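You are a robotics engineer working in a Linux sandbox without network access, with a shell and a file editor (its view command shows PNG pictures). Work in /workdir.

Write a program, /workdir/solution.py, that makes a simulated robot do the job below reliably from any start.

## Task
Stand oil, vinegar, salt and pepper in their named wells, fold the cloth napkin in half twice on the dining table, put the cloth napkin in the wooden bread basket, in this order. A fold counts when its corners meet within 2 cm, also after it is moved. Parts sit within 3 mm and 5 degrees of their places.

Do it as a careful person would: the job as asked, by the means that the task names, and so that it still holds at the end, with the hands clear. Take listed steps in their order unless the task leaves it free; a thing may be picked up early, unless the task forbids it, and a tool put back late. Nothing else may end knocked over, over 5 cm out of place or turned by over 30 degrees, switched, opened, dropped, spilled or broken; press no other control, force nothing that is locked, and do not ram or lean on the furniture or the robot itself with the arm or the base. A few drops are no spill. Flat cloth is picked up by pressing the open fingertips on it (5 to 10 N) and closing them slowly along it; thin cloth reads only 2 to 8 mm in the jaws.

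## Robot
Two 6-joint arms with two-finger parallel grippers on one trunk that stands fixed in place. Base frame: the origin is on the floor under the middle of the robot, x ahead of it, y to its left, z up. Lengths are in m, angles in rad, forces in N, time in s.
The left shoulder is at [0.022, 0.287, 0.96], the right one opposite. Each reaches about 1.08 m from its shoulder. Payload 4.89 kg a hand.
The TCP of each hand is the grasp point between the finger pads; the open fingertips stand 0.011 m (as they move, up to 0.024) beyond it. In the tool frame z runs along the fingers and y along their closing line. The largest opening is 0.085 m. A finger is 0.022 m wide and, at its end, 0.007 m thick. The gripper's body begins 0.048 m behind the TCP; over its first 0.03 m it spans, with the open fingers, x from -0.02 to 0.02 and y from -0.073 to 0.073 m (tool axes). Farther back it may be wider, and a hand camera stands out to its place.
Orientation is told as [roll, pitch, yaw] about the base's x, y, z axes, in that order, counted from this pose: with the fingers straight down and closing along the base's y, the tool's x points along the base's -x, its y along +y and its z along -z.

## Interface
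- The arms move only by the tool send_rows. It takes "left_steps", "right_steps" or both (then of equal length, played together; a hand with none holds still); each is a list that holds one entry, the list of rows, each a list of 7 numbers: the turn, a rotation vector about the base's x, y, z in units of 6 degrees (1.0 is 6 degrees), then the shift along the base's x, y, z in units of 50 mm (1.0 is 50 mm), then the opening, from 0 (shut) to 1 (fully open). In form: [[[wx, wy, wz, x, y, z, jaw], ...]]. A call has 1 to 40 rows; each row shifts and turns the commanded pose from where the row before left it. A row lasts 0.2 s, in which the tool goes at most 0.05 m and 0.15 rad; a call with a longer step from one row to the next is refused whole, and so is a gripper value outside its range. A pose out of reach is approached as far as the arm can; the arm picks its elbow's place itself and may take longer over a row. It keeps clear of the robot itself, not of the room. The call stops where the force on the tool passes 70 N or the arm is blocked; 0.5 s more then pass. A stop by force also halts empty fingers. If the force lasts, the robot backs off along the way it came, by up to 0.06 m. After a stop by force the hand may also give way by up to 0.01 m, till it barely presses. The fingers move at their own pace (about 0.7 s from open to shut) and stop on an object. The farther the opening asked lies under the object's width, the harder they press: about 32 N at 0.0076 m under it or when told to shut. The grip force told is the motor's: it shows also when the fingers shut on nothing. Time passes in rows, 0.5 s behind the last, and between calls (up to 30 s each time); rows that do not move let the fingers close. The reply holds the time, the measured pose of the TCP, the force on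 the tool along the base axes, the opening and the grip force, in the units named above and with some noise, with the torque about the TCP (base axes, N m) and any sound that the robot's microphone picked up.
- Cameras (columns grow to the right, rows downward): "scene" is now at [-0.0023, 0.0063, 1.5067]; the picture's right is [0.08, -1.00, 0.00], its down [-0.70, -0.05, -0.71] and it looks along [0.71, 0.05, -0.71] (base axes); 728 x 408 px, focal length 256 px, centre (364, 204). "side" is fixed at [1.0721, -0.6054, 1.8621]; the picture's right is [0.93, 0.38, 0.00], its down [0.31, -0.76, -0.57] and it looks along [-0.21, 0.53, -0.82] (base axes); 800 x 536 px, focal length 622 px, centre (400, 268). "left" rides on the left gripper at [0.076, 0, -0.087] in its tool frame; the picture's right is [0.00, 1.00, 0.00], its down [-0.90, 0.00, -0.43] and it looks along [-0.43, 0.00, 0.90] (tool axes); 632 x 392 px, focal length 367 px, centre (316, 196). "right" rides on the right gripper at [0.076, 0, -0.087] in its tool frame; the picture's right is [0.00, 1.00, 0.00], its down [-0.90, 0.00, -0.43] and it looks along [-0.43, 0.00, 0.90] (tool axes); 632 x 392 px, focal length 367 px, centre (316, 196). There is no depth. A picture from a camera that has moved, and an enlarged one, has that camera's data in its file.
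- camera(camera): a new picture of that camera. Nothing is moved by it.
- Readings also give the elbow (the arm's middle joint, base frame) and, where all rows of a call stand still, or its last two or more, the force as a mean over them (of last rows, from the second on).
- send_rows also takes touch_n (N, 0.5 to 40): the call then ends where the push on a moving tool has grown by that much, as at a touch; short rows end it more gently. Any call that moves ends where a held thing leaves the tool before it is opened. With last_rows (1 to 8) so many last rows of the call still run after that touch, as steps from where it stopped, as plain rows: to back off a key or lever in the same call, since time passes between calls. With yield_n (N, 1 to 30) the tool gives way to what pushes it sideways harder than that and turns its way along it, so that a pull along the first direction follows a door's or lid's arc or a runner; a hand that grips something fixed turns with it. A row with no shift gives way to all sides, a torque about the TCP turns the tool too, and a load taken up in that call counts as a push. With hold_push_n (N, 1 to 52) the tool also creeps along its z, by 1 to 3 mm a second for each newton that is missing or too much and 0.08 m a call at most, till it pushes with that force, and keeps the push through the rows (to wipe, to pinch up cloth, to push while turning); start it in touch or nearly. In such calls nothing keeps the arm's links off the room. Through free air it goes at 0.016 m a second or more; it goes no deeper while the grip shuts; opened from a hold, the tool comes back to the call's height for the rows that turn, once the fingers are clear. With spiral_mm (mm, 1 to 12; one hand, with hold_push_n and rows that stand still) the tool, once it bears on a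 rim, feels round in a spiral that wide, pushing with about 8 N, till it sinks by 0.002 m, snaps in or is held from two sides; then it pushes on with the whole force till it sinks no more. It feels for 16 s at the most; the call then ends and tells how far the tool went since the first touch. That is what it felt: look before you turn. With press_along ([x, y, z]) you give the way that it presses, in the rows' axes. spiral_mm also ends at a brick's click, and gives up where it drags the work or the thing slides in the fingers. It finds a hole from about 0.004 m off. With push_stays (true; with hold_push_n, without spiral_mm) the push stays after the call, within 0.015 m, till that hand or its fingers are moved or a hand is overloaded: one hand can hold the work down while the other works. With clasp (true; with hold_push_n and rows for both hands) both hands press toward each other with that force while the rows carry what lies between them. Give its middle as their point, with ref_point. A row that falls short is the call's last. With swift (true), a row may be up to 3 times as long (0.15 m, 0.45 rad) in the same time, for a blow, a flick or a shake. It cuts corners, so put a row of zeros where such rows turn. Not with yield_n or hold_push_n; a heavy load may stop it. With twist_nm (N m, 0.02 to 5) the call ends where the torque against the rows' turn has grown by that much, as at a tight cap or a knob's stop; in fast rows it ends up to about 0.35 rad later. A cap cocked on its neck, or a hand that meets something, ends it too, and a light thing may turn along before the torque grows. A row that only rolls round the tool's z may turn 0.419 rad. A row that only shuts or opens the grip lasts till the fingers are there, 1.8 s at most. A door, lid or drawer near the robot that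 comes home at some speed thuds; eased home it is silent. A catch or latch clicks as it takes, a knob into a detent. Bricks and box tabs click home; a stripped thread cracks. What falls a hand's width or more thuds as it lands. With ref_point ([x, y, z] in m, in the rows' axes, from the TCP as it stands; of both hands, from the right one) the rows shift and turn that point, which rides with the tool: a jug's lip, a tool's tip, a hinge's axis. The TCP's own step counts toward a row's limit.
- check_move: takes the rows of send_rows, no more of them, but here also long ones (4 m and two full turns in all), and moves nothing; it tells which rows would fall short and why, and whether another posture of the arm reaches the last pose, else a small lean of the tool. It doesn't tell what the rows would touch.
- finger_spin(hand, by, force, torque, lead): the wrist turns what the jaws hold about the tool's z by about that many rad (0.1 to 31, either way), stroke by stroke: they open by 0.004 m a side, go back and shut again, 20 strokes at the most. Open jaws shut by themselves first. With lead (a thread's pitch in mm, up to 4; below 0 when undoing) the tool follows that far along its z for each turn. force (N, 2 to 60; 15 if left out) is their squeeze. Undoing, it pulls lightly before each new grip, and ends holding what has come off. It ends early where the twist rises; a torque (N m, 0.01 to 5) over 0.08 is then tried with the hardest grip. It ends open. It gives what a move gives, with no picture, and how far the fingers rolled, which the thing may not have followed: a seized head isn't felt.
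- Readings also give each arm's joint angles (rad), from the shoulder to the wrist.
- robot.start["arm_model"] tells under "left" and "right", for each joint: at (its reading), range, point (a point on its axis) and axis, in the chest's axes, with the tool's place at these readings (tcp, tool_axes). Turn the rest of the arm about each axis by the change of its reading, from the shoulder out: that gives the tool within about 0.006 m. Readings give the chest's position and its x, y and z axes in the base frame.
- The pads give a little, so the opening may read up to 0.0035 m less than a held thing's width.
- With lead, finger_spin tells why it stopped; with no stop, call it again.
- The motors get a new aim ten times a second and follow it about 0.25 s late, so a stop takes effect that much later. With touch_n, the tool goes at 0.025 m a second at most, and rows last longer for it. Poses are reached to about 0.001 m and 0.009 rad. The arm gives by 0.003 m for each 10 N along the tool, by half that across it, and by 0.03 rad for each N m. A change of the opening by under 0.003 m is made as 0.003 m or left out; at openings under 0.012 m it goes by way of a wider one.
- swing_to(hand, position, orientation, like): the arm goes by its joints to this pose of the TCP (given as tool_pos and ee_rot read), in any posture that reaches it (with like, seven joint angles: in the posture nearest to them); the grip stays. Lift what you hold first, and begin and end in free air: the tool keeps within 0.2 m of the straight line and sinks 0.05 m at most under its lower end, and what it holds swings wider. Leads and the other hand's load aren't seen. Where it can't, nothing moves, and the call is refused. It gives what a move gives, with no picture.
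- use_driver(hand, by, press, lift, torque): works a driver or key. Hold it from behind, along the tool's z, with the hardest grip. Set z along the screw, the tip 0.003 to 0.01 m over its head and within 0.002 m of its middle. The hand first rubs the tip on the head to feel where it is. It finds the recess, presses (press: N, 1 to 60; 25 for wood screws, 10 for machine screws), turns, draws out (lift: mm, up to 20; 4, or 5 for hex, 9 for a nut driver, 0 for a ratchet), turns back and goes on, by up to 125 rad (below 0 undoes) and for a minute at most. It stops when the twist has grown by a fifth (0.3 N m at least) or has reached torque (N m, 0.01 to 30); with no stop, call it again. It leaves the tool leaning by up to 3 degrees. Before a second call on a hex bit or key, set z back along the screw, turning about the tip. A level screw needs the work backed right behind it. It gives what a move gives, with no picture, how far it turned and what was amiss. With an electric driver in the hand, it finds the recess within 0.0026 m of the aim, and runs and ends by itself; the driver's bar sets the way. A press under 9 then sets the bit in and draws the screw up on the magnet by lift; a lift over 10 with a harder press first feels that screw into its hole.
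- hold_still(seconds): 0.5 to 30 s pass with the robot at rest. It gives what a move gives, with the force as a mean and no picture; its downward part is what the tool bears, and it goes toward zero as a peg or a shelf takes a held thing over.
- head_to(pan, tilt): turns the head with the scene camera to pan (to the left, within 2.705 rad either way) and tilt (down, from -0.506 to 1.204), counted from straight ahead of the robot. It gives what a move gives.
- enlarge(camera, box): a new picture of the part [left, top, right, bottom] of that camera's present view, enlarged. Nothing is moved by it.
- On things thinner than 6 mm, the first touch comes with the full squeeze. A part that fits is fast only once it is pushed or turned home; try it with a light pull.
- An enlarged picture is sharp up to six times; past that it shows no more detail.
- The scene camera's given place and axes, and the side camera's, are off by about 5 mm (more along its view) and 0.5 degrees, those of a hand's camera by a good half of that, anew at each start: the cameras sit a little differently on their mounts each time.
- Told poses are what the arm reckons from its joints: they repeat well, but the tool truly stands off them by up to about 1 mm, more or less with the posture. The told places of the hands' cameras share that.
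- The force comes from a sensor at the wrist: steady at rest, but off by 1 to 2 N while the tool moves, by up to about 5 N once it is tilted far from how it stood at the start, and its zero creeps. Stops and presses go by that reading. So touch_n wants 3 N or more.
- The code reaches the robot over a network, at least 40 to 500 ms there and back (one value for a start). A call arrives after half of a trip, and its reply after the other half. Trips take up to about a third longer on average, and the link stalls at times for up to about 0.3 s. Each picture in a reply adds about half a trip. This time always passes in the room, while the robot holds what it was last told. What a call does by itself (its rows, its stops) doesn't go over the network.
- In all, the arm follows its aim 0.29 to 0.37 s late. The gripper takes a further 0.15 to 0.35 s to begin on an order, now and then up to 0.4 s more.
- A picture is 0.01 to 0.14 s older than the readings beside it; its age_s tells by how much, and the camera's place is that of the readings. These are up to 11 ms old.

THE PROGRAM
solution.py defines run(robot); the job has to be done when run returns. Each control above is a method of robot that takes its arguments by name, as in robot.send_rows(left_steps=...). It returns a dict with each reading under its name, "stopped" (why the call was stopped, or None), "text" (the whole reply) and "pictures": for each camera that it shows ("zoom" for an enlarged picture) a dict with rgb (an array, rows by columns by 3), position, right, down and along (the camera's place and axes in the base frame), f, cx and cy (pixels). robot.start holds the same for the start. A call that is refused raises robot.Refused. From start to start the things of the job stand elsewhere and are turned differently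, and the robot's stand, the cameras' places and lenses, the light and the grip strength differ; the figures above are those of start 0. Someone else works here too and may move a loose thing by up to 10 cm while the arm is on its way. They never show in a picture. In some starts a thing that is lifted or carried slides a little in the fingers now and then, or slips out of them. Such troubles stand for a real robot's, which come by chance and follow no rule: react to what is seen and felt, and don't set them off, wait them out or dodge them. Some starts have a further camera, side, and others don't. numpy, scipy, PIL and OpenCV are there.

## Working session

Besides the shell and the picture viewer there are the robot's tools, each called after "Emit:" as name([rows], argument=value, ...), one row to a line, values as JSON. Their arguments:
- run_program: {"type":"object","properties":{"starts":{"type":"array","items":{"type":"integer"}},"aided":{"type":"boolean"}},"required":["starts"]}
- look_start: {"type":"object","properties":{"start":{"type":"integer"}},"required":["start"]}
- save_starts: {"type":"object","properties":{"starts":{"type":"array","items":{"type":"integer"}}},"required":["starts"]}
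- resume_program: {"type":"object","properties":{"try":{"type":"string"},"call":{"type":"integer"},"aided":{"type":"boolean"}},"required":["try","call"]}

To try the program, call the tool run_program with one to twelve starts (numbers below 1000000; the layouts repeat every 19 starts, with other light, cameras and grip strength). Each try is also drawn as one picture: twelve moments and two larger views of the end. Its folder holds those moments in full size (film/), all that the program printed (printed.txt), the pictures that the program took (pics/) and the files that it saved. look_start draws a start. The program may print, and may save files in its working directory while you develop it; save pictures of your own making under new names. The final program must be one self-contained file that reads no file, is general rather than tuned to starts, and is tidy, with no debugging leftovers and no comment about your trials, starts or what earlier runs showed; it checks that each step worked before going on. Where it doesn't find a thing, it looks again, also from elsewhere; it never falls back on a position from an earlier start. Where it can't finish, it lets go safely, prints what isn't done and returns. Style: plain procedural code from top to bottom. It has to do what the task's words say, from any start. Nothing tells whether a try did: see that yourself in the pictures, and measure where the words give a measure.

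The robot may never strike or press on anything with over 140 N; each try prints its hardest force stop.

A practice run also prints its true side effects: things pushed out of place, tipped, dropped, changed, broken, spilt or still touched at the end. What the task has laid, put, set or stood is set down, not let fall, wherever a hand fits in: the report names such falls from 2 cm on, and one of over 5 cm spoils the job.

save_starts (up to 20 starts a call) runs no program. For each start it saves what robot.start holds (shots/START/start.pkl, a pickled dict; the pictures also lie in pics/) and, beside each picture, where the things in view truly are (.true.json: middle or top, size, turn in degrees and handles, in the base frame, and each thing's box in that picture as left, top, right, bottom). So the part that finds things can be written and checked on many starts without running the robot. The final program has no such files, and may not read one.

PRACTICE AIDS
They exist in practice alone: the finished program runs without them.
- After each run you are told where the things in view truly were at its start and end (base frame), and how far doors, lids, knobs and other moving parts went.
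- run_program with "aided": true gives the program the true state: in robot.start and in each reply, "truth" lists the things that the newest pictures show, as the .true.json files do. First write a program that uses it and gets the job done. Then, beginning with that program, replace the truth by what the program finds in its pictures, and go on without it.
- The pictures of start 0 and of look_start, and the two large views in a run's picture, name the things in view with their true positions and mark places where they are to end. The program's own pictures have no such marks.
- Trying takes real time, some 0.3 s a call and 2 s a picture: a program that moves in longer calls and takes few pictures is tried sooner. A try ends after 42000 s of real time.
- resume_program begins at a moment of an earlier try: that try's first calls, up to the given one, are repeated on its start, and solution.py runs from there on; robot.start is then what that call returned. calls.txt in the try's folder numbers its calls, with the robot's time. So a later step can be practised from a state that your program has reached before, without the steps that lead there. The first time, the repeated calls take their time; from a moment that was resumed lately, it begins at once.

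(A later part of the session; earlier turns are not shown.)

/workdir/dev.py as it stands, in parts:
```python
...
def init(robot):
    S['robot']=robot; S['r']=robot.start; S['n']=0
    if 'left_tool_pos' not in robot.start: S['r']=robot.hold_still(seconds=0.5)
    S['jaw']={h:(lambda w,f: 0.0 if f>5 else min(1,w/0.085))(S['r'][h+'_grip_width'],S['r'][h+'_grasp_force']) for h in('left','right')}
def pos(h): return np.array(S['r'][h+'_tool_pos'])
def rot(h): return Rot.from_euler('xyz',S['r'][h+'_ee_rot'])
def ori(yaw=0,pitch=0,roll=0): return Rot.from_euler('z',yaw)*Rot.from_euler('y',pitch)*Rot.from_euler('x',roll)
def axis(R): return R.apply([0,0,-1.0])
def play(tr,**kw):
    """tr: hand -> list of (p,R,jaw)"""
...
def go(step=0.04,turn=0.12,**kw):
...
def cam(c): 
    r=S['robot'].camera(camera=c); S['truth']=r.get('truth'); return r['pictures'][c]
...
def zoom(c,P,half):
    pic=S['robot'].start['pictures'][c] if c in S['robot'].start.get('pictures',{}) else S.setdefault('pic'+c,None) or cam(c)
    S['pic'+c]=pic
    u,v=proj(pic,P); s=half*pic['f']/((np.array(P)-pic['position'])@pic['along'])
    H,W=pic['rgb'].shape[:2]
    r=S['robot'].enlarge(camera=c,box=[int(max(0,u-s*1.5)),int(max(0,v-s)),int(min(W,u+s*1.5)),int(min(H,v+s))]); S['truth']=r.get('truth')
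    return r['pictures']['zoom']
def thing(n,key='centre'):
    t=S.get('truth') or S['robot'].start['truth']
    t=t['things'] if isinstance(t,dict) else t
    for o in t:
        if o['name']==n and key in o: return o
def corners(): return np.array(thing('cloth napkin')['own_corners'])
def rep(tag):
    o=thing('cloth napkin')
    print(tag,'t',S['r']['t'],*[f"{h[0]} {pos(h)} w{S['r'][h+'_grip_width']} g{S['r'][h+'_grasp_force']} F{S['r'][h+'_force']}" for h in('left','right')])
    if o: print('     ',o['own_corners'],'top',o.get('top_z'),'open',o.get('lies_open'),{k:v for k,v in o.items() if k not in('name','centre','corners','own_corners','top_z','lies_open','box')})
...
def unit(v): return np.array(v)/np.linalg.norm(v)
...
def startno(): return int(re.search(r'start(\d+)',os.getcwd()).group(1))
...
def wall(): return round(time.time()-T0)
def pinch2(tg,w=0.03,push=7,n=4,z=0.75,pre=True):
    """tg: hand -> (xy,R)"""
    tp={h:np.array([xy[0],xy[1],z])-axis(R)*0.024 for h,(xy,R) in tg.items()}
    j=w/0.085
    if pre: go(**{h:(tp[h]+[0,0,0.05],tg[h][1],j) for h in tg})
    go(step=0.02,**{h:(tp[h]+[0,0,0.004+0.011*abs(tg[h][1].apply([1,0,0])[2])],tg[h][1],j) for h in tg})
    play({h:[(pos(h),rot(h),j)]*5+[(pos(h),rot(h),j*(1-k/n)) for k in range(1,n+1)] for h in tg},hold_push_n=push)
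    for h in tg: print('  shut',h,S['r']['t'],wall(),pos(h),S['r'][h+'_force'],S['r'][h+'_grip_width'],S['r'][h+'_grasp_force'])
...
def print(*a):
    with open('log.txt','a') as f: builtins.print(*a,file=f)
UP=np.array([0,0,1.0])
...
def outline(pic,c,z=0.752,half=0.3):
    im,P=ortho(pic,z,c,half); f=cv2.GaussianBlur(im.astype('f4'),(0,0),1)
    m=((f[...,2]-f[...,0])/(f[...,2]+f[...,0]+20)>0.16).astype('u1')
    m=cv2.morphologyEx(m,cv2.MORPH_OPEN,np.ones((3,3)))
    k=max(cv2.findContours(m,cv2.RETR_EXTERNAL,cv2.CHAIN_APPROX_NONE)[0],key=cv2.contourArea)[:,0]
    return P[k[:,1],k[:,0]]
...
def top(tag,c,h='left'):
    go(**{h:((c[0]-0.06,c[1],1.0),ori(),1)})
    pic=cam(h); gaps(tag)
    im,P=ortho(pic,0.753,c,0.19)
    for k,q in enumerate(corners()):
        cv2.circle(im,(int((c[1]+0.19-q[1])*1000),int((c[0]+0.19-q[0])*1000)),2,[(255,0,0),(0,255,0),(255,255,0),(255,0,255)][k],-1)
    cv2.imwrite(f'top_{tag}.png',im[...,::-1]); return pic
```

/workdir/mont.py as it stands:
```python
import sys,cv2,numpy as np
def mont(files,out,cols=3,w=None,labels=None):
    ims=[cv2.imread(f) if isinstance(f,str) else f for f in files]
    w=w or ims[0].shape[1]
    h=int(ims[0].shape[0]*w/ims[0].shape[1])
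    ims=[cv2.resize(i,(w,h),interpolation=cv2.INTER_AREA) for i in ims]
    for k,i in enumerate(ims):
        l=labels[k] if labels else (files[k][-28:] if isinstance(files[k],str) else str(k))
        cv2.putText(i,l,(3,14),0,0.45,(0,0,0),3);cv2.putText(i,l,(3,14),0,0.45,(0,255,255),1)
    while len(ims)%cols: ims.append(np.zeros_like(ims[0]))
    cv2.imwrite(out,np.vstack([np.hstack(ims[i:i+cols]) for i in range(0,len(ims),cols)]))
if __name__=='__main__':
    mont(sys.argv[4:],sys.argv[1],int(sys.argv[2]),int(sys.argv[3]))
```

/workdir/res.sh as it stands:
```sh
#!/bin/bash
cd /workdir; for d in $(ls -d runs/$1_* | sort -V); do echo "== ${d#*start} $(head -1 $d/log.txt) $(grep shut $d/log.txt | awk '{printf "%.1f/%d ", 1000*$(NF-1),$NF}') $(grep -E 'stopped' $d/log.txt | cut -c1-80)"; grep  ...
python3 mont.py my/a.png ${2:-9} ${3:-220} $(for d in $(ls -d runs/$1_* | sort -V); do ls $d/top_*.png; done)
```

Emit:
run_program(starts=[0,1,2,3,7,8,9,10,11,13,14,17], aided=true)

```text
start 0: the program ran to its end; ended at 82 s after 38 calls; force stops 0; side effects: none; picture: runs/006_start0/film.png
truly, at the start (base frame, m): oil cruet middle [0.925, -0.285, 0.816], turned 0.0 degrees; vinegar cruet middle [0.85, -0.195, 0.816], turned 0.0 degrees; salt cellar middle [0.925, -0.195, 0.803], turned 0.0 degrees; pepper pot middle [0.85, -0.285, 0.803], turned 0.0 degrees; cloth napkin middle [0.821, 0.051, 0.751], its own corners [[0.686, -0.125, 0.751], [0.985, -0.085, 0.751], [0.952, 0.217, 0.751], [0.651, 0.177, 0.751]], 100% lying open; dining table top [1.0, 0.05, 0.75], turned 0.0 degrees; wooden bread basket top [0.824, 0.378, 0.754], turned -54.0 degrees; cruet stand middle [0.72, -0.24, 0.779], turned -90.0 degrees; wooden bread basket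 middle [0.824, 0.378, 0.77], turned -54.0 degrees
truly, at the end (base frame, m): oil cruet middle [0.925, -0.285, 0.816], turned 0.0 degrees; vinegar cruet middle [0.85, -0.195, 0.816], turned 0.0 degrees; salt cellar middle [0.925, -0.195, 0.803], turned 0.0 degrees; pepper pot middle [0.85, -0.285, 0.803], turned 0.0 degrees; cloth napkin middle [0.792, 0.354, 0.768], its own corners [[0.856, 0.287, 0.759], [0.776, 0.231, 0.77], [0.809, 0.474, 0.755], [0.883, 0.345, 0.758]], 33% lying open; dining table top [1.0, 0.05, 0.75], turned 0.0 degrees; wooden bread basket top [0.828, 0.373, 0.754], turned -54.0 degrees; wooden bread basket middle [0.828, 0.373, 0.77], turned -54.0 degrees; cruet stand middle [0.72, -0.24, 0.779], turned -90.0 degrees; cruet board middle [0.8, -0.24, 0.758], turned -90.0 degrees; blue gym shorts middle [0.82, 0.748, 0.785], its own corners (two of the hem, then the upper outer ends) [[0.851, 0.791, 0.755], [0.753, 0.771, 0.755], [0.754, 0.809, 0.774], [0.83, 0.858, 0.756]], the middle of its top edge [0.734, 0.746, 0.807], 21% lying open; shallow washing basket middle [0.81, 0.74, 0.772], turned 0.0 degrees
truly, parts that move: green mailer right front ear turns from 90 (shut) to 0 (open) degrees: -0 at the start, -0 to -0 on the way, -0 at the end; green mailer front wall turns from 90 (shut) to 0 (open) degrees: 0 at the start, 0 to 0 on the way, 0 at the end; green mailer left front ear turns from 90 (shut) to 0 (open) degrees: -0 at the start, -0 to -0 on the way, -0 at the end

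start 1: the program ran to its end; ended at 82 s after 38 calls; force stops 0; side effects: none; picture: runs/006_start1/film.png
truly, at the start (base frame, m): oil cruet middle [0.925, -0.285, 0.816], turned 0.0 degrees; vinegar cruet middle [0.85, -0.195, 0.816], turned 0.0 degrees; salt cellar middle [0.925, -0.195, 0.803], turned 0.0 degrees; pepper pot middle [0.85, -0.285, 0.803], turned 0.0 degrees; cloth napkin middle [0.821, 0.051, 0.751], its own corners [[0.686, -0.125, 0.751], [0.985, -0.085, 0.751], [0.952, 0.217, 0.751], [0.651, 0.177, 0.751]], 100% lying open; dining table top [1.0, 0.05, 0.75], turned 0.0 degrees; wooden bread basket top [0.828, 0.387, 0.754], turned -104.0 degrees; cruet stand middle [0.72, -0.24, 0.779], turned -90.0 degrees; cruet board middle [0.8, -0.24, 0.758], turned -90.0 degrees; wooden bread basket middle [0.828, 0.387, 0.77], turned -104.0 degrees
truly, at the end (base frame, m): oil cruet middle [0.925, -0.285, 0.816], turned 0.0 degrees; vinegar cruet middle [0.85, -0.195, 0.816], turned 0.0 degrees; salt cellar middle [0.925, -0.195, 0.803], turned 0.0 degrees; pepper pot middle [0.85, -0.285, 0.803], turned 0.0 degrees; cloth napkin middle [0.856, 0.374, 0.759], its own corners [[0.907, 0.29, 0.79], [0.914, 0.28, 0.774], [0.876, 0.308, 0.767], [0.872, 0.296, 0.763]], 27% lying open; dining table top [1.0, 0.05, 0.75], turned 0.0 degrees; wooden bread basket top [0.828, 0.387, 0.754], turned -104.0 degrees; wooden bread basket middle [0.828, 0.387, 0.77], turned -104.0 degrees; cruet stand middle [0.72, -0.24, 0.779], turned -90.0 degrees; cruet board middle [0.8, -0.24, 0.758], turned -90.0 degrees; blue gym shorts middle [0.82, 0.748, 0.785], its own corners (two of the hem, then the upper outer ends) [[0.851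, 0.791, 0.755], [0.753, 0.771, 0.755], [0.754, 0.809, 0.774], [0.83, 0.858, 0.756]], the middle of its top edge [0.734, 0.746, 0.807], 21% lying open; shallow washing basket middle [0.81, 0.74, 0.772], turned 0.0 degrees
truly, parts that move: green mailer right front ear turns from 90 (shut) to 0 (open) degrees: -0 at the start, -0 to -0 on the way, -0 at the end; green mailer front wall turns from 90 (shut) to 0 (open) degrees: 0 at the start, 0 to 0 on the way, 0 at the end; green mailer left front ear turns from 90 (shut) to 0 (open) degrees: -0 at the start, -0 to -0 on the way, -0 at the end

start 2: the program ran to its end; ended at 69 s after 38 calls; force stops 0; side effects: none; picture: runs/006_start2/film.png
truly, at the start (base frame, m): oil cruet middle [0.925, -0.285, 0.816], turned 0.0 degrees; vinegar cruet middle [0.85, -0.195, 0.816], turned 0.0 degrees; salt cellar middle [0.925, -0.195, 0.803], turned 0.0 degrees; pepper pot middle [0.85, -0.285, 0.803], turned 0.0 degrees; cloth napkin middle [0.821, 0.051, 0.751], its own corners [[0.686, -0.125, 0.751], [0.985, -0.085, 0.751], [0.952, 0.217, 0.751], [0.651, 0.177, 0.751]], 100% lying open; dining table top [1.0, 0.05, 0.75], turned 0.0 degrees; wooden bread basket top [0.8, 0.367, 0.754], turned -72.0 degrees; cruet stand middle [0.72, -0.24, 0.779], turned -90.0 degrees; cruet board middle [0.8, -0.24, 0.758], turned -90.0 degrees
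truly, at the end (base frame, m): oil cruet middle [0.925, -0.285, 0.816], turned 0.0 degrees; vinegar cruet middle [0.85, -0.195, 0.816], turned 0.0 degrees; salt cellar middle [0.925, -0.195, 0.803], turned 0.0 degrees; pepper pot middle [0.85, -0.285, 0.803], turned 0.0 degrees; cloth napkin middle [0.792, 0.378, 0.761], its own corners [[0.866, 0.325, 0.769], [0.859, 0.374, 0.755], [0.869, 0.354, 0.796], [0.853, 0.337, 0.754]], 22% lying open; dining table top [1.0, 0.05, 0.75], turned 0.0 degrees; wooden bread basket top [0.8, 0.367, 0.754], turned -72.0 degrees; wooden bread basket middle [0.8, 0.367, 0.77], turned -72.0 degrees; cruet stand middle [0.72, -0.24, 0.779], turned -90.0 degrees; cruet board middle [0.8, -0.24, 0.758], turned -90.0 degrees; blue gym shorts middle [0.82, 0.748, 0.785], its own corners (two of the hem, then the upper outer ends) [[0.851, 0.791, 0.755], [0.753, 0.771, 0.755], [0.754, 0.809, 0.774], [0.83, 0.858, 0.756]], the middle of its top edge [0.734, 0.746, 0.807], 21% lying open; shallow washing basket middle [0.81, 0.74, 0.772], turned 0.0 degrees
truly, parts that move: green mailer right front ear turns from 90 (shut) to 0 (open) degrees: -0 at the start, -0 to -0 on the way, -0 at the end; green mailer front wall turns from 90 (shut) to 0 (open) degrees: 0 at the start, 0 to 0 on the way, 0 at the end; green mailer left front ear turns from 90 (shut) to 0 (open) degrees: -0 at the start, -0 to -0 on the way, -0 at the end

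start 3: the program ran to its end; ended at 72 s after 38 calls; force stops 0; side effects: none; picture: runs/006_start3/film.png
truly, at the start (base frame, m): oil cruet middle [0.925, -0.285, 0.816], turned 0.0 degrees; vinegar cruet middle [0.85, -0.195, 0.816], turned 0.0 degrees; salt cellar middle [0.925, -0.195, 0.803], turned 0.0 degrees; pepper pot middle [0.85, -0.285, 0.803], turned 0.0 degrees; cloth napkin middle [0.821, 0.051, 0.751], its own corners [[0.686, -0.125, 0.751], [0.985, -0.085, 0.751], [0.952, 0.217, 0.751], [0.651, 0.177, 0.751]], 100% lying open; dining table top [1.0, 0.05, 0.75], turned 0.0 degrees; wooden bread basket top [0.808, 0.389, 0.754], turned -73.0 degrees; cruet stand middle [0.72, -0.24, 0.779], turned -90.0 degrees; cruet board middle [0.8, -0.24, 0.758], turned -90.0 degrees
truly, at the end (base frame, m): oil cruet middle [0.925, -0.285, 0.816], turned 0.0 degrees; vinegar cruet middle [0.85, -0.195, 0.816], turned 0.0 degrees; salt cellar middle [0.925, -0.195, 0.803], turned 0.0 degrees; pepper pot middle [0.85, -0.285, 0.803], turned 0.0 degrees; cloth napkin middle [0.802, 0.386, 0.758], its own corners [[0.901, 0.343, 0.761], [0.885, 0.336, 0.755], [0.884, 0.366, 0.782], [0.885, 0.333, 0.759]], 26% lying open; dining table top [1.0, 0.05, 0.75], turned 0.0 degrees; wooden bread basket top [0.808, 0.389, 0.754], turned -73.0 degrees; wooden bread basket middle [0.808, 0.389, 0.77], turned -73.0 degrees; cruet stand middle [0.72, -0.24, 0.779], turned -90.0 degrees; cruet board middle [0.8, -0.24, 0.758], turned -90.0 degrees; blue gym shorts middle [0.82, 0.748, 0.785], its own corners (two of the hem, then the upper outer ends) [[0.851, 0.791, 0.755], [0.753, 0.771, 0.755], [0.754, 0.809, 0.774], [0.83, 0.858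, 0.756]], the middle of its top edge [0.734, 0.746, 0.807], 21% lying open; shallow washing basket middle [0.81, 0.74, 0.772], turned 0.0 degrees
truly, parts that move: green mailer right front ear turns from 90 (shut) to 0 (open) degrees: -0 at the start, -0 to -0 on the way, -0 at the end; green mailer front wall turns from 90 (shut) to 0 (open) degrees: 0 at the start, 0 to 0 on the way, 0 at the end; green mailer left front ear turns from 90 (shut) to 0 (open) degrees: -0 at the start, -0 to -0 on the way, -0 at the end

start 7: the program ran to its end; ended at 69 s after 38 calls; force stops 0; side effects: none; picture: runs/006_start7/film.png
truly, at the start (base frame, m): oil cruet middle [0.925, -0.285, 0.816], turned 0.0 degrees; vinegar cruet middle [0.85, -0.195, 0.816], turned 0.0 degrees; salt cellar middle [0.925, -0.195, 0.803], turned 0.0 degrees; pepper pot middle [0.85, -0.285, 0.803], turned 0.0 degrees; cloth napkin middle [0.821, 0.051, 0.751], its own corners [[0.686, -0.125, 0.751], [0.985, -0.085, 0.751], [0.952, 0.217, 0.751], [0.651, 0.177, 0.751]], 100% lying open; dining table top [1.0, 0.05, 0.75], turned 0.0 degrees; wooden bread basket top [0.778, 0.388, 0.754], turned -64.0 degrees; cruet stand middle [0.72, -0.24, 0.779], turned -90.0 degrees; cruet board middle [0.8, -0.24, 0.758], turned -90.0 degrees
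truly, at the end (base frame, m): oil cruet middle [0.925, -0.285, 0.816], turned 0.0 degrees; vinegar cruet middle [0.85, -0.195, 0.816], turned 0.0 degrees; salt cellar middle [0.925, -0.195, 0.803], turned 0.0 degrees; pepper pot middle [0.85, -0.285, 0.803], turned 0.0 degrees; cloth napkin middle [0.783, 0.397, 0.761], its own corners [[0.87, 0.366, 0.763], [0.845, 0.368, 0.755], [0.861, 0.353, 0.759], [0.862, 0.369, 0.755]], 21% lying open; dining table top [1.0, 0.05, 0.75], turned 0.0 degrees; wooden bread basket top [0.778, 0.388, 0.754], turned -64.0 degrees; wooden bread basket middle [0.778, 0.388, 0.77], turned -64.0 degrees; cruet stand middle [0.72, -0.24, 0.779], turned -90.0 degrees; cruet board middle [0.8, -0.24, 0.758], turned -90.0 degrees; blue gym shorts middle [0.82, 0.748, 0.785], its own corners (two of the hem, then the upper outer ends) [[0.851, 0.791, 0.755], [0.753, 0.771, 0.755], [0.754, 0.809, 0.774], [0.83, 0.858, 0.756]], the middle of its top edge [0.734, 0.746, 0.807], 21% lying open; shallow washing basket middle [0.81, 0.74, 0.772], turned 0.0 degrees
truly, parts that move: green mailer right front ear turns from 90 (shut) to 0 (open) degrees: -0 at the start, -0 to -0 on the way, -0 at the end; green mailer front wall turns from 90 (shut) to 0 (open) degrees: 0 at the start, 0 to 0 on the way, 0 at the end; green mailer left front ear turns from 90 (shut) to 0 (open) degrees: -0 at the start, -0 to -0 on the way, -0 at the end

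start 8: the program crashed; ended at 46 s after 25 calls; force stops 0; side effects: none; picture: runs/006_start8/film.png
truly, at the start (base frame, m): oil cruet middle [0.925, -0.285, 0.816], turned 0.0 degrees; vinegar cruet middle [0.85, -0.195, 0.816], turned 0.0 degrees; salt cellar middle [0.925, -0.195, 0.803], turned 0.0 degrees; pepper pot middle [0.85, -0.285, 0.803], turned 0.0 degrees; cloth napkin middle [0.821, 0.051, 0.751], its own corners [[0.686, -0.125, 0.751], [0.985, -0.085, 0.751], [0.952, 0.217, 0.751], [0.651, 0.177, 0.751]], 100% lying open; dining table top [1.0, 0.05, 0.75], turned 0.0 degrees; wooden bread basket top [0.781, 0.388, 0.754], turned -119.0 degrees; cruet stand middle [0.72, -0.24, 0.779], turned -90.0 degrees; cruet board middle [0.8, -0.24, 0.758], turned -90.0 degrees
truly, at the end (base frame, m): oil cruet middle [0.925, -0.285, 0.816], turned 0.0 degrees; vinegar cruet middle [0.85, -0.195, 0.816], turned 0.0 degrees; salt cellar middle [0.925, -0.195, 0.803], turned 0.0 degrees; pepper pot middle [0.85, -0.285, 0.803], turned 0.0 degrees; cloth napkin middle [0.802, 0.022, 0.754], its own corners [[0.88, -0.085, 0.761], [0.873, -0.089, 0.751], [0.85, 0.201, 0.76], [0.868, -0.062, 0.755]], 38% lying open; dining table top [1.0, 0.05, 0.75], turned 0.0 degrees; wooden bread basket top [0.781, 0.388, 0.754], turned -119.0 degrees; cruet stand middle [0.72, -0.24, 0.779], turned -90.0 degrees; cruet board middle [0.8, -0.24, 0.758], turned -90.0 degrees; wooden bread basket middle [0.781, 0.388, 0.77], turned -119.0 degrees
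truly, parts that move: green mailer right front ear turns from 90 (shut) to 0 (open) degrees: -0 at the start, -0 to -0 on the way, -0 at the end; green mailer front wall turns from 90 (shut) to 0 (open) degrees: 0 at the start, 0 to 0 on the way, 0 at the end; green mailer left front ear turns from 90 (shut) to 0 (open) degrees: -0 at the start, -0 to -0 on the way, -0 at the end
Traceback (most recent call last):
  File "solution.py", line 48, in run
    a,b=edge(pic,lat3); print('edges',a,b); h3=w3-gap3; l=np.linalg.norm(a-b)
        ~~~~^^^^^^^^^^
  File "solution.py", line 39, in edge
    far=np.percentile(s[side],95); near=P[side&(abs(s-(far-lat))<0.004)]; q=near[np.argmax(sg*near@v)]
                                                                                 ~~~~~~~~~^^^^^^^^^^^
ValueError: attempt to get argmax of an empty sequence

start 9: the program ran to its end; ended at 79 s after 38 calls; force stops 0; side effects: none; picture: runs/006_start9/film.png
truly, at the start (base frame, m): oil cruet middle [0.925, -0.285, 0.816], turned 0.0 degrees; vinegar cruet middle [0.85, -0.195, 0.816], turned 0.0 degrees; salt cellar middle [0.925, -0.195, 0.803], turned 0.0 degrees; pepper pot middle [0.85, -0.285, 0.803], turned 0.0 degrees; cloth napkin middle [0.821, 0.051, 0.751], its own corners [[0.686, -0.125, 0.751], [0.985, -0.085, 0.751], [0.952, 0.217, 0.751], [0.651, 0.177, 0.751]], 100% lying open; dining table top [1.0, 0.05, 0.75], turned 0.0 degrees; wooden bread basket top [0.773, 0.377, 0.754], turned -112.0 degrees; cruet stand middle [0.72, -0.24, 0.779], turned -90.0 degrees; cruet board middle [0.8, -0.24, 0.758], turned -90.0 degrees
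truly, at the end (base frame, m): oil cruet middle [0.925, -0.285, 0.816], turned 0.0 degrees; vinegar cruet middle [0.85, -0.195, 0.816], turned 0.0 degrees; salt cellar middle [0.925, -0.195, 0.803], turned 0.0 degrees; pepper pot middle [0.85, -0.285, 0.803], turned 0.0 degrees; cloth napkin middle [0.792, 0.308, 0.765], its own corners [[0.859, 0.283, 0.825], [0.807, 0.182, 0.751], [0.902, 0.397, 0.794], [0.766, 0.258, 0.765]], 30% lying open; dining table top [1.0, 0.05, 0.75], turned 0.0 degrees; wooden bread basket top [0.767, 0.358, 0.754], turned -112.0 degrees; wooden bread basket middle [0.767, 0.358, 0.77], turned -112.0 degrees; cruet stand middle [0.72, -0.24, 0.779], turned -90.0 degrees; cruet board middle [0.8, -0.24, 0.758], turned -90.0 degrees; blue gym shorts middle [0.82, 0.748, 0.785], its own corners (two of the hem, then the upper outer ends) [[0.851, 0.791, 0.755], [0.753, 0.771, 0.755], [0.754, 0.809, 0.774], [0.83, 0.858, 0.756]], the middle of its top edge [0.734, 0.746, 0.807], 21% lying open; shallow washing basket middle [0.81, 0.74, 0.772], turned 0.0 degrees
truly, parts that move: green mailer right front ear turns from 90 (shut) to 0 (open) degrees: -0 at the start, -0 to -0 on the way, -0 at the end; green mailer front wall turns from 90 (shut) to 0 (open) degrees: 0 at the start, 0 to 0 on the way, 0 at the end; green mailer left front ear turns from 90 (shut) to 0 (open) degrees: -0 at the start, -0 to -0 on the way, -0 at the end

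start 10: the program ran to its end; ended at 86 s after 38 calls; force stops 0; side effects: none; picture: runs/006_start10/film.png
truly, at the start (base frame, m): oil cruet middle [0.925, -0.285, 0.816], turned 0.0 degrees; vinegar cruet middle [0.85, -0.195, 0.816], turned 0.0 degrees; salt cellar middle [0.925, -0.195, 0.803], turned 0.0 degrees; pepper pot middle [0.85, -0.285, 0.803], turned 0.0 degrees; cloth napkin middle [0.821, 0.051, 0.751], its own corners [[0.686, -0.125, 0.751], [0.985, -0.085, 0.751], [0.952, 0.217, 0.751], [0.651, 0.177, 0.751]], 100% lying open; dining table top [1.0, 0.05, 0.75], turned 0.0 degrees; wooden bread basket top [0.746, 0.381, 0.754], turned -83.0 degrees; cruet stand middle [0.72, -0.24, 0.779], turned -90.0 degrees; cruet board middle [0.8, -0.24, 0.758], turned -90.0 degrees; wooden bread basket middle [0.746, 0.381, 0.77], turned -83.0 degrees
truly, at the end (base frame, m): oil cruet middle [0.925, -0.285, 0.816], turned 0.0 degrees; vinegar cruet middle [0.85, -0.195, 0.816], turned 0.0 degrees; salt cellar middle [0.925, -0.195, 0.803], turned 0.0 degrees; pepper pot middle [0.85, -0.285, 0.803], turned 0.0 degrees; cloth napkin middle [0.74, 0.34, 0.772], its own corners [[0.734, 0.187, 0.755], [0.808, 0.288, 0.758], [0.821, 0.413, 0.767], [0.824, 0.26, 0.793]], 32% lying open; dining table top [1.0, 0.05, 0.75], turned 0.0 degrees; wooden bread basket top [0.745, 0.384, 0.754], turned -83.0 degrees; wooden bread basket middle [0.745, 0.384, 0.77], turned -83.0 degrees; cruet stand middle [0.72, -0.24, 0.779], turned -90.0 degrees; cruet board middle [0.8, -0.24, 0.758], turned -90.0 degrees; blue gym shorts middle [0.82, 0.748, 0.785], its own corners (two of the hem, then the upper outer ends) [[0.851,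 0.791, 0.755], [0.753, 0.771, 0.755], [0.754, 0.809, 0.774], [0.83, 0.858, 0.756]], the middle of its top edge [0.734, 0.746, 0.807], 21% lying open; shallow washing basket middle [0.81, 0.74, 0.772], turned 0.0 degrees
truly, parts that move: green mailer right front ear turns from 90 (shut) to 0 (open) degrees: -0 at the start, -0 to -0 on the way, -0 at the end; green mailer front wall turns from 90 (shut) to 0 (open) degrees: 0 at the start, 0 to 0 on the way, 0 at the end; green mailer left front ear turns from 90 (shut) to 0 (open) degrees: -0 at the start, -0 to -0 on the way, -0 at the end

start 11: the program ran to its end; ended at 78 s after 38 calls; force stops 0; side effects: none; picture: runs/006_start11/film.png
truly, at the start (base frame, m): oil cruet middle [0.925, -0.285, 0.816], turned 0.0 degrees; vinegar cruet middle [0.85, -0.195, 0.816], turned 0.0 degrees; salt cellar middle [0.925, -0.195, 0.803], turned 0.0 degrees; pepper pot middle [0.85, -0.285, 0.803], turned 0.0 degrees; cloth napkin middle [0.821, 0.051, 0.751], its own corners [[0.686, -0.125, 0.751], [0.985, -0.085, 0.751], [0.952, 0.217, 0.751], [0.651, 0.177, 0.751]], 100% lying open; dining table top [1.0, 0.05, 0.75], turned 0.0 degrees; wooden bread basket top [0.82, 0.366, 0.754], turned -85.0 degrees; wooden bread basket middle [0.82, 0.366, 0.77], turned -85.0 degrees; cruet stand middle [0.72, -0.24, 0.779], turned -90.0 degrees; cruet board middle [0.8, -0.24, 0.758], turned -90.0 degrees
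truly, at the end (base frame, m): oil cruet middle [0.925, -0.285, 0.816], turned 0.0 degrees; vinegar cruet middle [0.85, -0.195, 0.816], turned 0.0 degrees; salt cellar middle [0.925, -0.195, 0.803], turned 0.0 degrees; pepper pot middle [0.85, -0.285, 0.803], turned 0.0 degrees; cloth napkin middle [0.805, 0.004, 0.755], its own corners [[0.888, -0.085, 0.757], [0.867, -0.097, 0.751], [0.881, 0.151, 0.752], [0.847, -0.08, 0.763]], 37% lying open; dining table top [1.0, 0.05, 0.75], turned 0.0 degrees; wooden bread basket top [0.826, 0.331, 0.754], turned -88.0 degrees; wooden bread basket middle [0.826, 0.331, 0.77], turned -88.0 degrees; cruet stand middle [0.72, -0.24, 0.779], turned -90.0 degrees; cruet board middle [0.8, -0.24, 0.758], turned -90.0 degrees; blue gym shorts middle [0.82, 0.748, 0.785], its own corners (two of the hem, then the upper outer ends) [[0.851, 0.791, 0.755], [0.753, 0.771, 0.755], [0.754, 0.809, 0.774], [0.83, 0.858, 0.756]], the middle of its top edge [0.734, 0.746, 0.807], 21% lying open; shallow washing basket middle [0.81, 0.74, 0.772], turned 0.0 degrees
truly, parts that move: green mailer right front ear turns from 90 (shut) to 0 (open) degrees: -0 at the start, -0 to -0 on the way, -0 at the end; green mailer front wall turns from 90 (shut) to 0 (open) degrees: 0 at the start, 0 to 0 on the way, 0 at the end; green mailer left front ear turns from 90 (shut) to 0 (open) degrees: -0 at the start, -0 to -0 on the way, -0 at the end

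start 13: the program ran to its end; ended at 79 s after 38 calls; force stops 0; side effects: none; picture: runs/006_start13/film.png
truly, at the start (base frame, m): oil cruet middle [0.925, -0.285, 0.816], turned 0.0 degrees; vinegar cruet middle [0.85, -0.195, 0.816], turned 0.0 degrees; salt cellar middle [0.925, -0.195, 0.803], turned 0.0 degrees; pepper pot middle [0.85, -0.285, 0.803], turned 0.0 degrees; cloth napkin middle [0.821, 0.051, 0.751], its own corners [[0.686, -0.125, 0.751], [0.985, -0.085, 0.751], [0.952, 0.217, 0.751], [0.651, 0.177, 0.751]], 100% lying open; dining table top [1.0, 0.05, 0.75], turned 0.0 degrees; wooden bread basket top [0.745, 0.385, 0.754], turned -87.0 degrees; wooden bread basket middle [0.745, 0.385, 0.77], turned -87.0 degrees; cruet stand middle [0.72, -0.24, 0.779], turned -90.0 degrees
truly, at the end (base frame, m): oil cruet middle [0.925, -0.285, 0.816], turned 0.0 degrees; vinegar cruet middle [0.85, -0.195, 0.816], turned 0.0 degrees; salt cellar middle [0.925, -0.195, 0.803], turned 0.0 degrees; pepper pot middle [0.85, -0.285, 0.803], turned 0.0 degrees; cloth napkin middle [0.754, 0.4, 0.762], its own corners [[0.801, 0.314, 0.766], [0.795, 0.349, 0.754], [0.819, 0.36, 0.772], [0.804, 0.362, 0.783]], 20% lying open; dining table top [1.0, 0.05, 0.75], turned 0.0 degrees; wooden bread basket top [0.745, 0.385, 0.754], turned -87.0 degrees; wooden bread basket middle [0.745, 0.385, 0.77], turned -87.0 degrees; cruet stand middle [0.72, -0.24, 0.779], turned -90.0 degrees; cruet board middle [0.8, -0.24, 0.758], turned -90.0 degrees; blue gym shorts middle [0.82, 0.748, 0.785], its own corners (two of the hem, then the upper outer ends) [[0.851, 0.791, 0.755], [0.753, 0.771, 0.755], [0.754, 0.809, 0.774], [0.83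, 0.858, 0.756]], the middle of its top edge [0.734, 0.746, 0.807], 21% lying open; shallow washing basket middle [0.81, 0.74, 0.772], turned 0.0 degrees
truly, parts that move: green mailer right front ear turns from 90 (shut) to 0 (open) degrees: -0 at the start, -0 to -0 on the way, -0 at the end; green mailer front wall turns from 90 (shut) to 0 (open) degrees: 0 at the start, 0 to 0 on the way, 0 at the end; green mailer left front ear turns from 90 (shut) to 0 (open) degrees: -0 at the start, -0 to -0 on the way, -0 at the end

start 14: the program ran to its end; ended at 82 s after 38 calls; force stops 0; side effects: none; picture: runs/006_start14/film.png
truly, at the start (base frame, m): oil cruet middle [0.925, -0.285, 0.816], turned 0.0 degrees; vinegar cruet middle [0.85, -0.195, 0.816], turned 0.0 degrees; salt cellar middle [0.925, -0.195, 0.803], turned 0.0 degrees; pepper pot middle [0.85, -0.285, 0.803], turned 0.0 degrees; cloth napkin middle [0.821, 0.051, 0.751], its own corners [[0.686, -0.125, 0.751], [0.985, -0.085, 0.751], [0.952, 0.217, 0.751], [0.651, 0.177, 0.751]], 100% lying open; dining table top [1.0, 0.05, 0.75], turned 0.0 degrees; wooden bread basket top [0.768, 0.347, 0.754], turned -93.0 degrees; cruet stand middle [0.72, -0.24, 0.779], turned -90.0 degrees; cruet board middle [0.8, -0.24, 0.758], turned -90.0 degrees
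truly, at the end (base frame, m): oil cruet middle [0.925, -0.285, 0.816], turned 0.0 degrees; vinegar cruet middle [0.85, -0.195, 0.816], turned 0.0 degrees; salt cellar middle [0.925, -0.195, 0.803], turned 0.0 degrees; pepper pot middle [0.85, -0.285, 0.803], turned 0.0 degrees; cloth napkin middle [0.772, 0.351, 0.759], its own corners [[0.863, 0.278, 0.762], [0.845, 0.276, 0.755], [0.816, 0.285, 0.784], [0.825, 0.268, 0.763]], 27% lying open; dining table top [1.0, 0.05, 0.75], turned 0.0 degrees; wooden bread basket top [0.768, 0.347, 0.754], turned -93.0 degrees; wooden bread basket middle [0.768, 0.347, 0.77], turned -93.0 degrees; cruet stand middle [0.72, -0.24, 0.779], turned -90.0 degrees; cruet board middle [0.8, -0.24, 0.758], turned -90.0 degrees
truly, parts that move: green mailer right front ear turns from 90 (shut) to 0 (open) degrees: -0 at the start, -0 to -0 on the way, -0 at the end; green mailer front wall turns from 90 (shut) to 0 (open) degrees: 0 at the start, 0 to 0 on the way, 0 at the end; green mailer left front ear turns from 90 (shut) to 0 (open) degrees: -0 at the start, -0 to -0 on the way, -0 at the end

start 17: the program ran to its end; ended at 71 s after 38 calls; force stops 0; side effects: none; picture: runs/006_start17/film.png
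truly, at the start (base frame, m): oil cruet middle [0.925, -0.285, 0.816], turned 0.0 degrees; vinegar cruet middle [0.85, -0.195, 0.816], turned 0.0 degrees; salt cellar middle [0.925, -0.195, 0.803], turned 0.0 degrees; pepper pot middle [0.85, -0.285, 0.803], turned 0.0 degrees; cloth napkin middle [0.821, 0.051, 0.751], its own corners [[0.686, -0.125, 0.751], [0.985, -0.085, 0.751], [0.952, 0.217, 0.751], [0.651, 0.177, 0.751]], 100% lying open; dining table top [1.0, 0.05, 0.75], turned 0.0 degrees; wooden bread basket top [0.799, 0.374, 0.754], turned -114.0 degrees; cruet stand middle [0.72, -0.24, 0.779], turned -90.0 degrees; cruet board middle [0.8, -0.24, 0.758], turned -90.0 degrees
truly, at the end (base frame, m): oil cruet middle [0.925, -0.285, 0.816], turned 0.0 degrees; vinegar cruet middle [0.85, -0.195, 0.816], turned 0.0 degrees; salt cellar middle [0.925, -0.195, 0.803], turned 0.0 degrees; pepper pot middle [0.85, -0.285, 0.803], turned 0.0 degrees; cloth napkin middle [0.798, 0.362, 0.767], its own corners [[0.809, 0.236, 0.76], [0.841, 0.266, 0.757], [0.902, 0.423, 0.757], [0.842, 0.259, 0.794]], 34% lying open; dining table top [1.0, 0.05, 0.75], turned 0.0 degrees; wooden bread basket top [0.81, 0.396, 0.754], turned -113.0 degrees; wooden bread basket middle [0.81, 0.396, 0.77], turned -113.0 degrees; cruet stand middle [0.72, -0.24, 0.779], turned -90.0 degrees; cruet board middle [0.8, -0.24, 0.758], turned -90.0 degrees; blue gym shorts middle [0.82, 0.748, 0.785], its own corners (two of the hem, then the upper outer ends) [[0.851, 0.791, 0.755], [0.753, 0.771, 0.755], [0.754, 0.809, 0.774], [0.83, 0.858, 0.756]], the middle of its top edge [0.734, 0.746, 0.807], 21% lying open; shallow washing basket middle [0.81, 0.74, 0.772], turned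 0.0 degrees
truly, parts that move: green mailer right front ear turns from 90 (shut) to 0 (open) degrees: -0 at the start, -0 to -0 on the way, -0 at the end; green mailer front wall turns from 90 (shut) to 0 (open) degrees: 0 at the start, 0 to 0 on the way, 0 at the end; green mailer left front ear turns from 90 (shut) to 0 (open) degrees: -0 at the start, -0 to -0 on the way, -0 at the end
```

```bash
cd /workdir; ./res.sh 006
```

```text
== 0 (7, 30, 3, 72, 'open', 40, -8, 72) 8.1/3 6.1/30 7.5/3 3.2/9  
1 NR-FR [21 9] NL-FL [0 2] 0.765 | 2 NR-FR [21 9] NL-FL [-50 -164] FL-FR [55 138] NL-NR [-16 -35] top 0.772 max 171| 3 NR-FR [80 56] NL-FL [74 -129] FL-FR [33 243] NL-NR [27 58] top 0.8 max 245|
== 1 (4, 36, 10, 15, 'open', 34, 4, 40) 3.6/14 7.9/2 2.3/9 8.5/2  
1 NR-FR [4 3] NL-FL [-2 -3] 0.765 | 2 NR-FR [6 4] NL-FL [4 -10] FL-FR [-3 41] NL-NR [-5 27] top 0.779 max 41| 3 NR-FR [-7 10] NL-FL [-4 -12] FL-FR [-38 28] NL-NR [-35 6] top 0.791 max 47|
== 2 (10, 40, 3, 55, 'open', 50, -20, 55) 1.5/37 2.0/31 2.5/40 6.0/12  
1 NR-FR [12 10] NL-FL [-12 -1] 0.765 | 2 NR-FR [13 10] NL-FL [-2 -36] FL-FR [-6 36] NL-NR [-21 -10] top 0.782 max 36| 3 NR-FR [7 -49] NL-FL [-16 -17] FL-FR [10 -20] NL-NR [-13 12] top 0.796 max 49|
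== 3 (7, 40, -5, 30, 'spine', 36, 4, 72) 6.0/32 6.0/31 2.7/10 3.6/28  
1 NR-FR [21 9] NL-FL [0 2] 0.765 | 2 NR-FR [24 9] NL-FL [-5 -48] FL-FR [9 47] NL-NR [-20 -10] top 0.774 max 48| 3 NR-FR [16 7] NL-FL [1 -33] FL-FR [-1 30] NL-NR [-16 -10] top 0.782 max 33|
== 7 (4, 30, 3, 42, 'open', 40, -8, 40) 7.5/6 7.5/4 2.0/24 4.0/35  
1 NR-FR [15 3] NL-FL [3 -6] 0.764 | 2 NR-FR [18 4] NL-FL [8 1] FL-FR [7 -2] NL-NR [-3 -5] top 0.776 max 18| 3 NR-FR [25 -2] NL-FL [1 16] FL-FR [16 -15] NL-NR [-8 3] top 0.783 max 25|
== 8 (10, 30, 3, 15, 'spine', 45, 4, 72) 2.4/17 1.9/19 1.6/30  
1 NR-FR [7 5] NL-FL [-6 -2] 0.764 | 2 NR-FR [7 4] NL-FL [18 -263] FL-FR [-23 290] NL-NR [-12 23] top 0.773 max 291|
== 9 (7, 26, 0, 55, 'open', 30, -10, 55) 6.4/28 8.0/2 6.8/13 7.2/5  
1 NR-FR [16 4] NL-FL [4 -2] 0.765 | 2 NR-FR [16 5] NL-FL [-48 -199] FL-FR [32 210] NL-NR [-32 6] top 0.776 max 212| 3 NR-FR [52 101] NL-FL [-136 -139] FL-FR [95 215] NL-NR [-93 -25] top 0.825 max 235|
== 10 (7, 30, -4, 72, 'spine', 40, -8, 72) 8.0/4 8.0/3 7.1/7 2.8/9  
1 NR-FR [18 6] NL-FL [2 -1] 0.765 | 2 NR-FR [19 7] NL-FL [-30 -172] FL-FR [35 184] NL-NR [-14 5] top 0.777 max 187| 3 NR-FR [-74 -101] NL-FL [3 -153] FL-FR [13 125] NL-NR [90 73] top 0.821 max 242|
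== 11 (4, 30, -4, 42, 'open', 34, -6, 20) 7.6/7 7.6/5 7.2/6 0.0/31  
1 NR-FR [10 2] NL-FL [-2 -6] 0.764 | 2 NR-FR [21 12] NL-FL [-34 -231] FL-FR [14 248] NL-NR [-41 5] top 0.781 max 248| 3 NR-FR [21 12] NL-FL [-34 -231] FL-FR [14 248] NL-NR [-41 5] top 0.781 max 248|
== 13 (10, 30, -4, 15, 'open', 50, -10, 55) 1.7/25 2.3/14 6.3/3 6.3/12  
1 NR-FR [12 8] NL-FL [-11 -1] 0.765 | 2 NR-FR [16 10] NL-FL [-14 -4] FL-FR [3 46] NL-NR [-27 32] top 0.779 max 46| 3 NR-FR [6 -35] NL-FL [-15 2] FL-FR [24 11] NL-NR [3 48] top 0.796 max 49|
== 14 (7, 36, 10, 72, 'open', 45, 4, 55) 8.0/3 8.0/2 2.7/9 8.0/11  
1 NR-FR [15 3] NL-FL [5 -6] 0.764 | 2 NR-FR [18 3] NL-FL [12 -14] FL-FR [0 13] NL-NR [-6 -4] top 0.778 max 21| 3 NR-FR [18 2] NL-FL [9 -17] FL-FR [-29 9] NL-NR [-38 -10] top 0.784 max 48|
== 17 (7, 36, 10, 42, 'spine', 50, -15, 55) 8.0/4 8.0/3 1.9/13 2.9/29  
1 NR-FR [21 7] NL-FL [5 -1] 0.765 | 2 NR-FR [22 7] NL-FL [5 -238] FL-FR [4 260] NL-NR [-13 15] top 0.777 max 260| 3 NR-FR [-32 -30] NL-FL [-60 -164] FL-FR [61 157] NL-NR [33 23] top 0.805 max 209|
```

View /workdir/my/a.png

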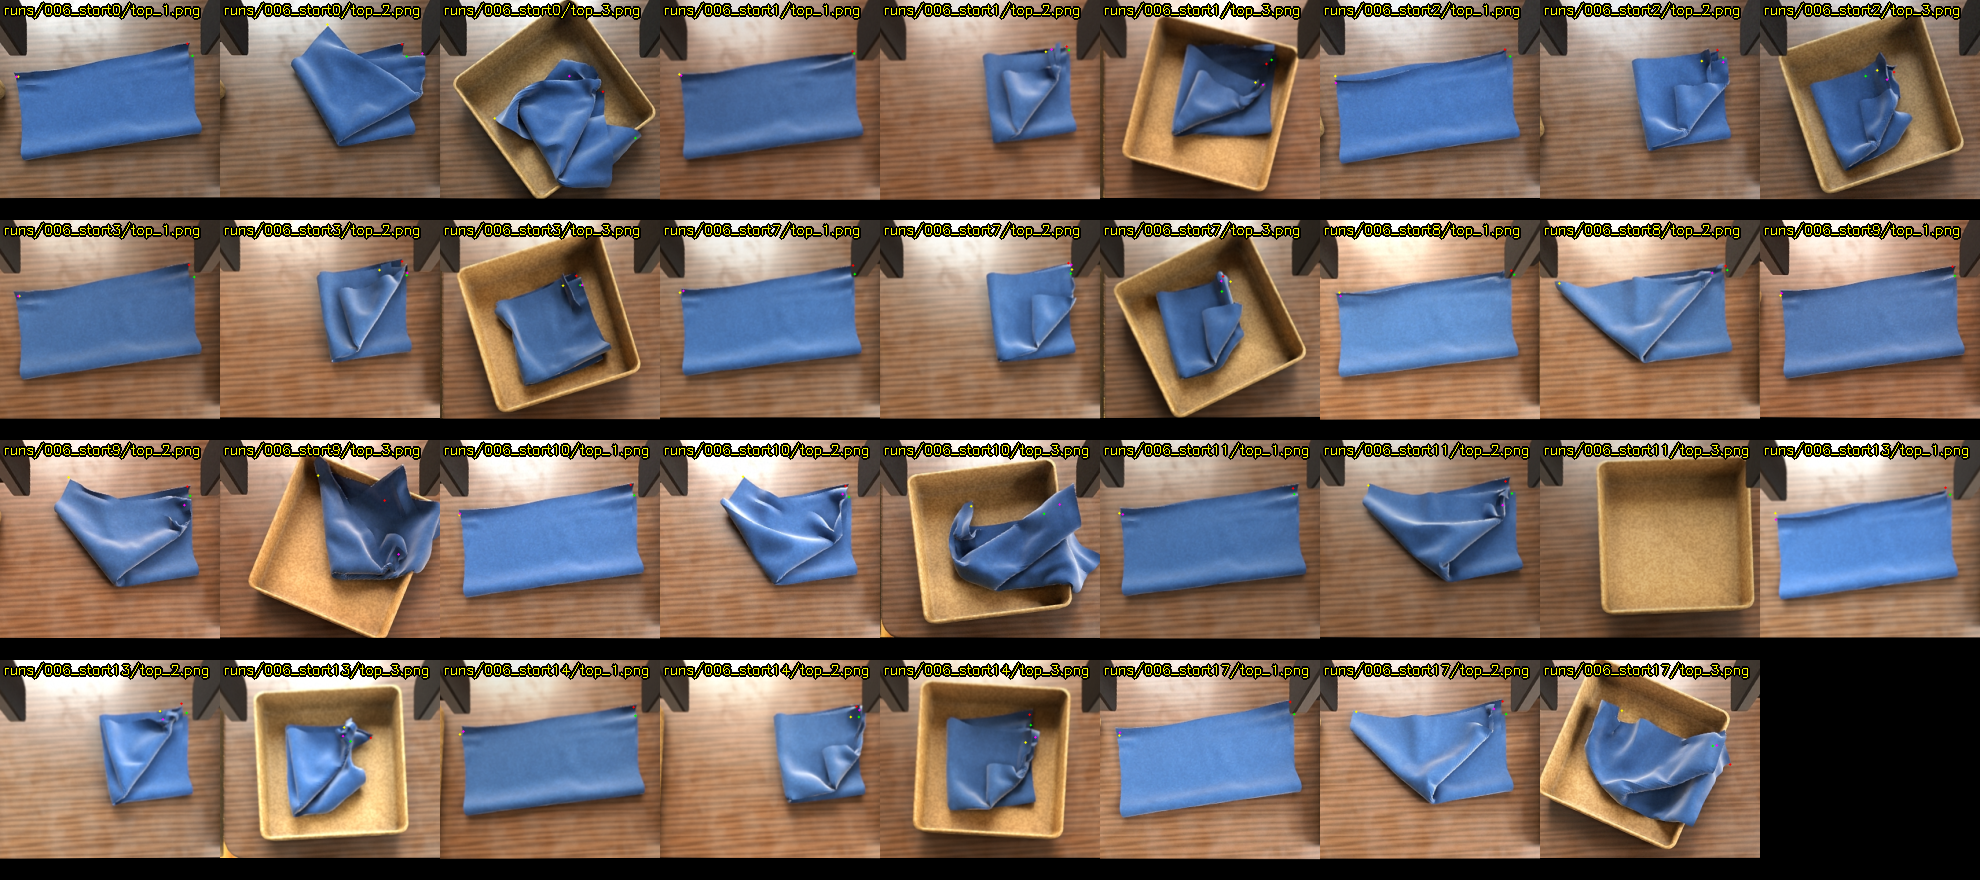

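```bash
cd /workdir
cat > solution.py <<'E'
import sys; sys.path.insert(0,'/workdir')
from dev import *
# w1 inset1 extra tilt | w2 | carry: regrip w3
PAR={0:(36,25,50,0.0,60,45),7:(36,25,50,0.5,60,45),8:(45,15,80,0.0,45,45),10:(45,15,80,0.5,45,40),
     11:(40,35,30,0.0,75,50),13:(40,35,50,0.5,75,50),14:(40,20,80,0.3,55,36),17:(50,25,50,0.3,55,55)}
def lay(hs,d,end,l,extra,tilt,z=0.75,zt=0.006):
    """end: hand -> place of the fingertips at the end"""
    R={h:rot(h) for h in hs}; ax=np.cross(UP,d); run=l+extra
    def at(h,f):
        Q=Rot.from_rotvec(ax*tilt*max(f,0))*R[h]
        return (np.array([*end[h][:2],z])-d*run*(1-f)+UP*(zt+0.008*np.sin(tilt)+l*(1-f))-axis(Q)*0.0245,Q,0)
    go(step=0.025,**{h:at(h,-0.2) for h in hs})
    play({h:[at(h,-0.2)]+[at(h,f) for f in np.linspace(-0.2,1,16)[1:]] for h in hs})
def release(hs,d):
    play({h:[(pos(h)+d*0.006*k+UP*0.003*k*abs(axis(rot(h))@d)*2,rot(h),0.14*k) for k in range(1,4)] for h in hs})
    go(step=0.03,**{h:(pos(h)+UP*0.09,rot(h),None) for h in hs})
def run(robot):
    init(robot); V=startno(); print(PAR[V]); w1,ins,extra,tilt,w2,w3=[x/1000 if type(x)==int else x for x in PAR[V]]
    c=corners(); NR,FR,FL,NL=c; bk=thing('wooden bread basket','yaw')
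    u=unit(FR+FL-NR-NL); v=np.array([-u[1],u[0],0]); yaw=np.arctan2(u[1],u[0])
    Z=lambda: zoom('side',(0.75,0.12,0.79),0.22)
    R={'right':ori(yaw-np.pi/2),'left':ori(yaw+np.pi/2)}; H=list(R)
    g={'right':(NR+FR)/2+v*ins,'left':(NL+FL)/2-v*ins}
    go(**{h:([g[h][0]-0.03,g[h][1],0.95],R[h],w1/0.085) for h in g})
    pinch2({h:(g[h],R[h]) for h in g},w=w1)
    l=0.15-w1/2
    go(step=0.02,**{h:(pos(h)+UP*(l+0.015),R[h],0) for h in H}); Z(); rep('hang1')
    lay(H,-u,{h:g[h]-u*0.11 for h in H},l,extra,tilt); Z(); rep('end1')
    release(H,-u)
    go(right=((0.6,-0.35,1.05),ori(),1),left=((0.7,0.05,1.0),ori(),1))
    mid=np.array([0.77,0.045,0.75]); pic=top('1',mid); rep('fold1')
    def box(pic):
        P=outline(pic,mid); s=P@u; t=P@v
        sm=(s.max()+s.min())/2; tm=(t.max()+t.min())/2
        a=abs(s-sm)<0.04; b=abs(t-tm)<0.04
        return np.median(s[b&(s<sm)]),np.median(s[b&(s>sm)]),np.median(t[a&(t<tm)]),np.median(t[a&(t>tm)])
    s0,s1,t0,t1=box(pic); print('box',s0,s1,t0,t1)
    c=corners(); tm=c.mean(0)@v; print('tm',tm,(t0+t1)/2)
    G=u*(s0+s1)/2+v*tm; Rl=ori(yaw)
    pinch2({'left':(G,Rl)},w=w2); cam('left'); l=0.15-w2/2
    go(step=0.02,left=(pos('left')+UP*(l+0.015),Rl,0)); Z(); rep('hang2')
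    lay(['left'],v,{'left':G+v*0.06},l,extra,tilt,zt=0.01); Z(); rep('end2')
    release(['left'],v)
    pic=top('2',mid); rep('fold2')
    s0,s1,t0,t1=box(pic); print('box',s0,s1,t0,t1); h3=w3-0.004; l=t1-t0
    pinch2({'left':(u*(s0+s1)/2+v*(t1-w3/2+0.004),Rl)},w=w3); cam('left')
    B=np.array(bk.get('centre',bk.get('top'))); B[2]=0.754; by=(np.radians(bk['yaw'])+np.pi/4)%(np.pi/2)-np.pi/4
    d=np.array([-np.sin(by),np.cos(by),0]); Rb=ori(by); Bg=B
    go(step=0.025,left=(pos('left')+UP*0.165,Rl,0)); Z(); rep('lifted')
    p1=Bg+d*0.045+UP*0.034
    go(step=0.03,left=(Bg-d*0.16+UP*(0.024+0.165),Rb,0))
    play({'left':[(Bg+d*s+UP*(0.024+z),Rb,0) for s,z in [(-0.16,0.14),(-0.15,0.12),(-0.13,0.11),(-0.11,0.1),(-0.09,0.09),(-0.07,0.08),(-0.05,0.07),(-0.03,0.058),(-0.01,0.045),(0.005,0.03),(0.025,0.02)]]+[(p1,Rb,0)]})
    Z(); rep('laid')
    release(['left'],d)
    top('3',B); rep('final'); print('wall',wall())
E
```

```text
(no output)
```

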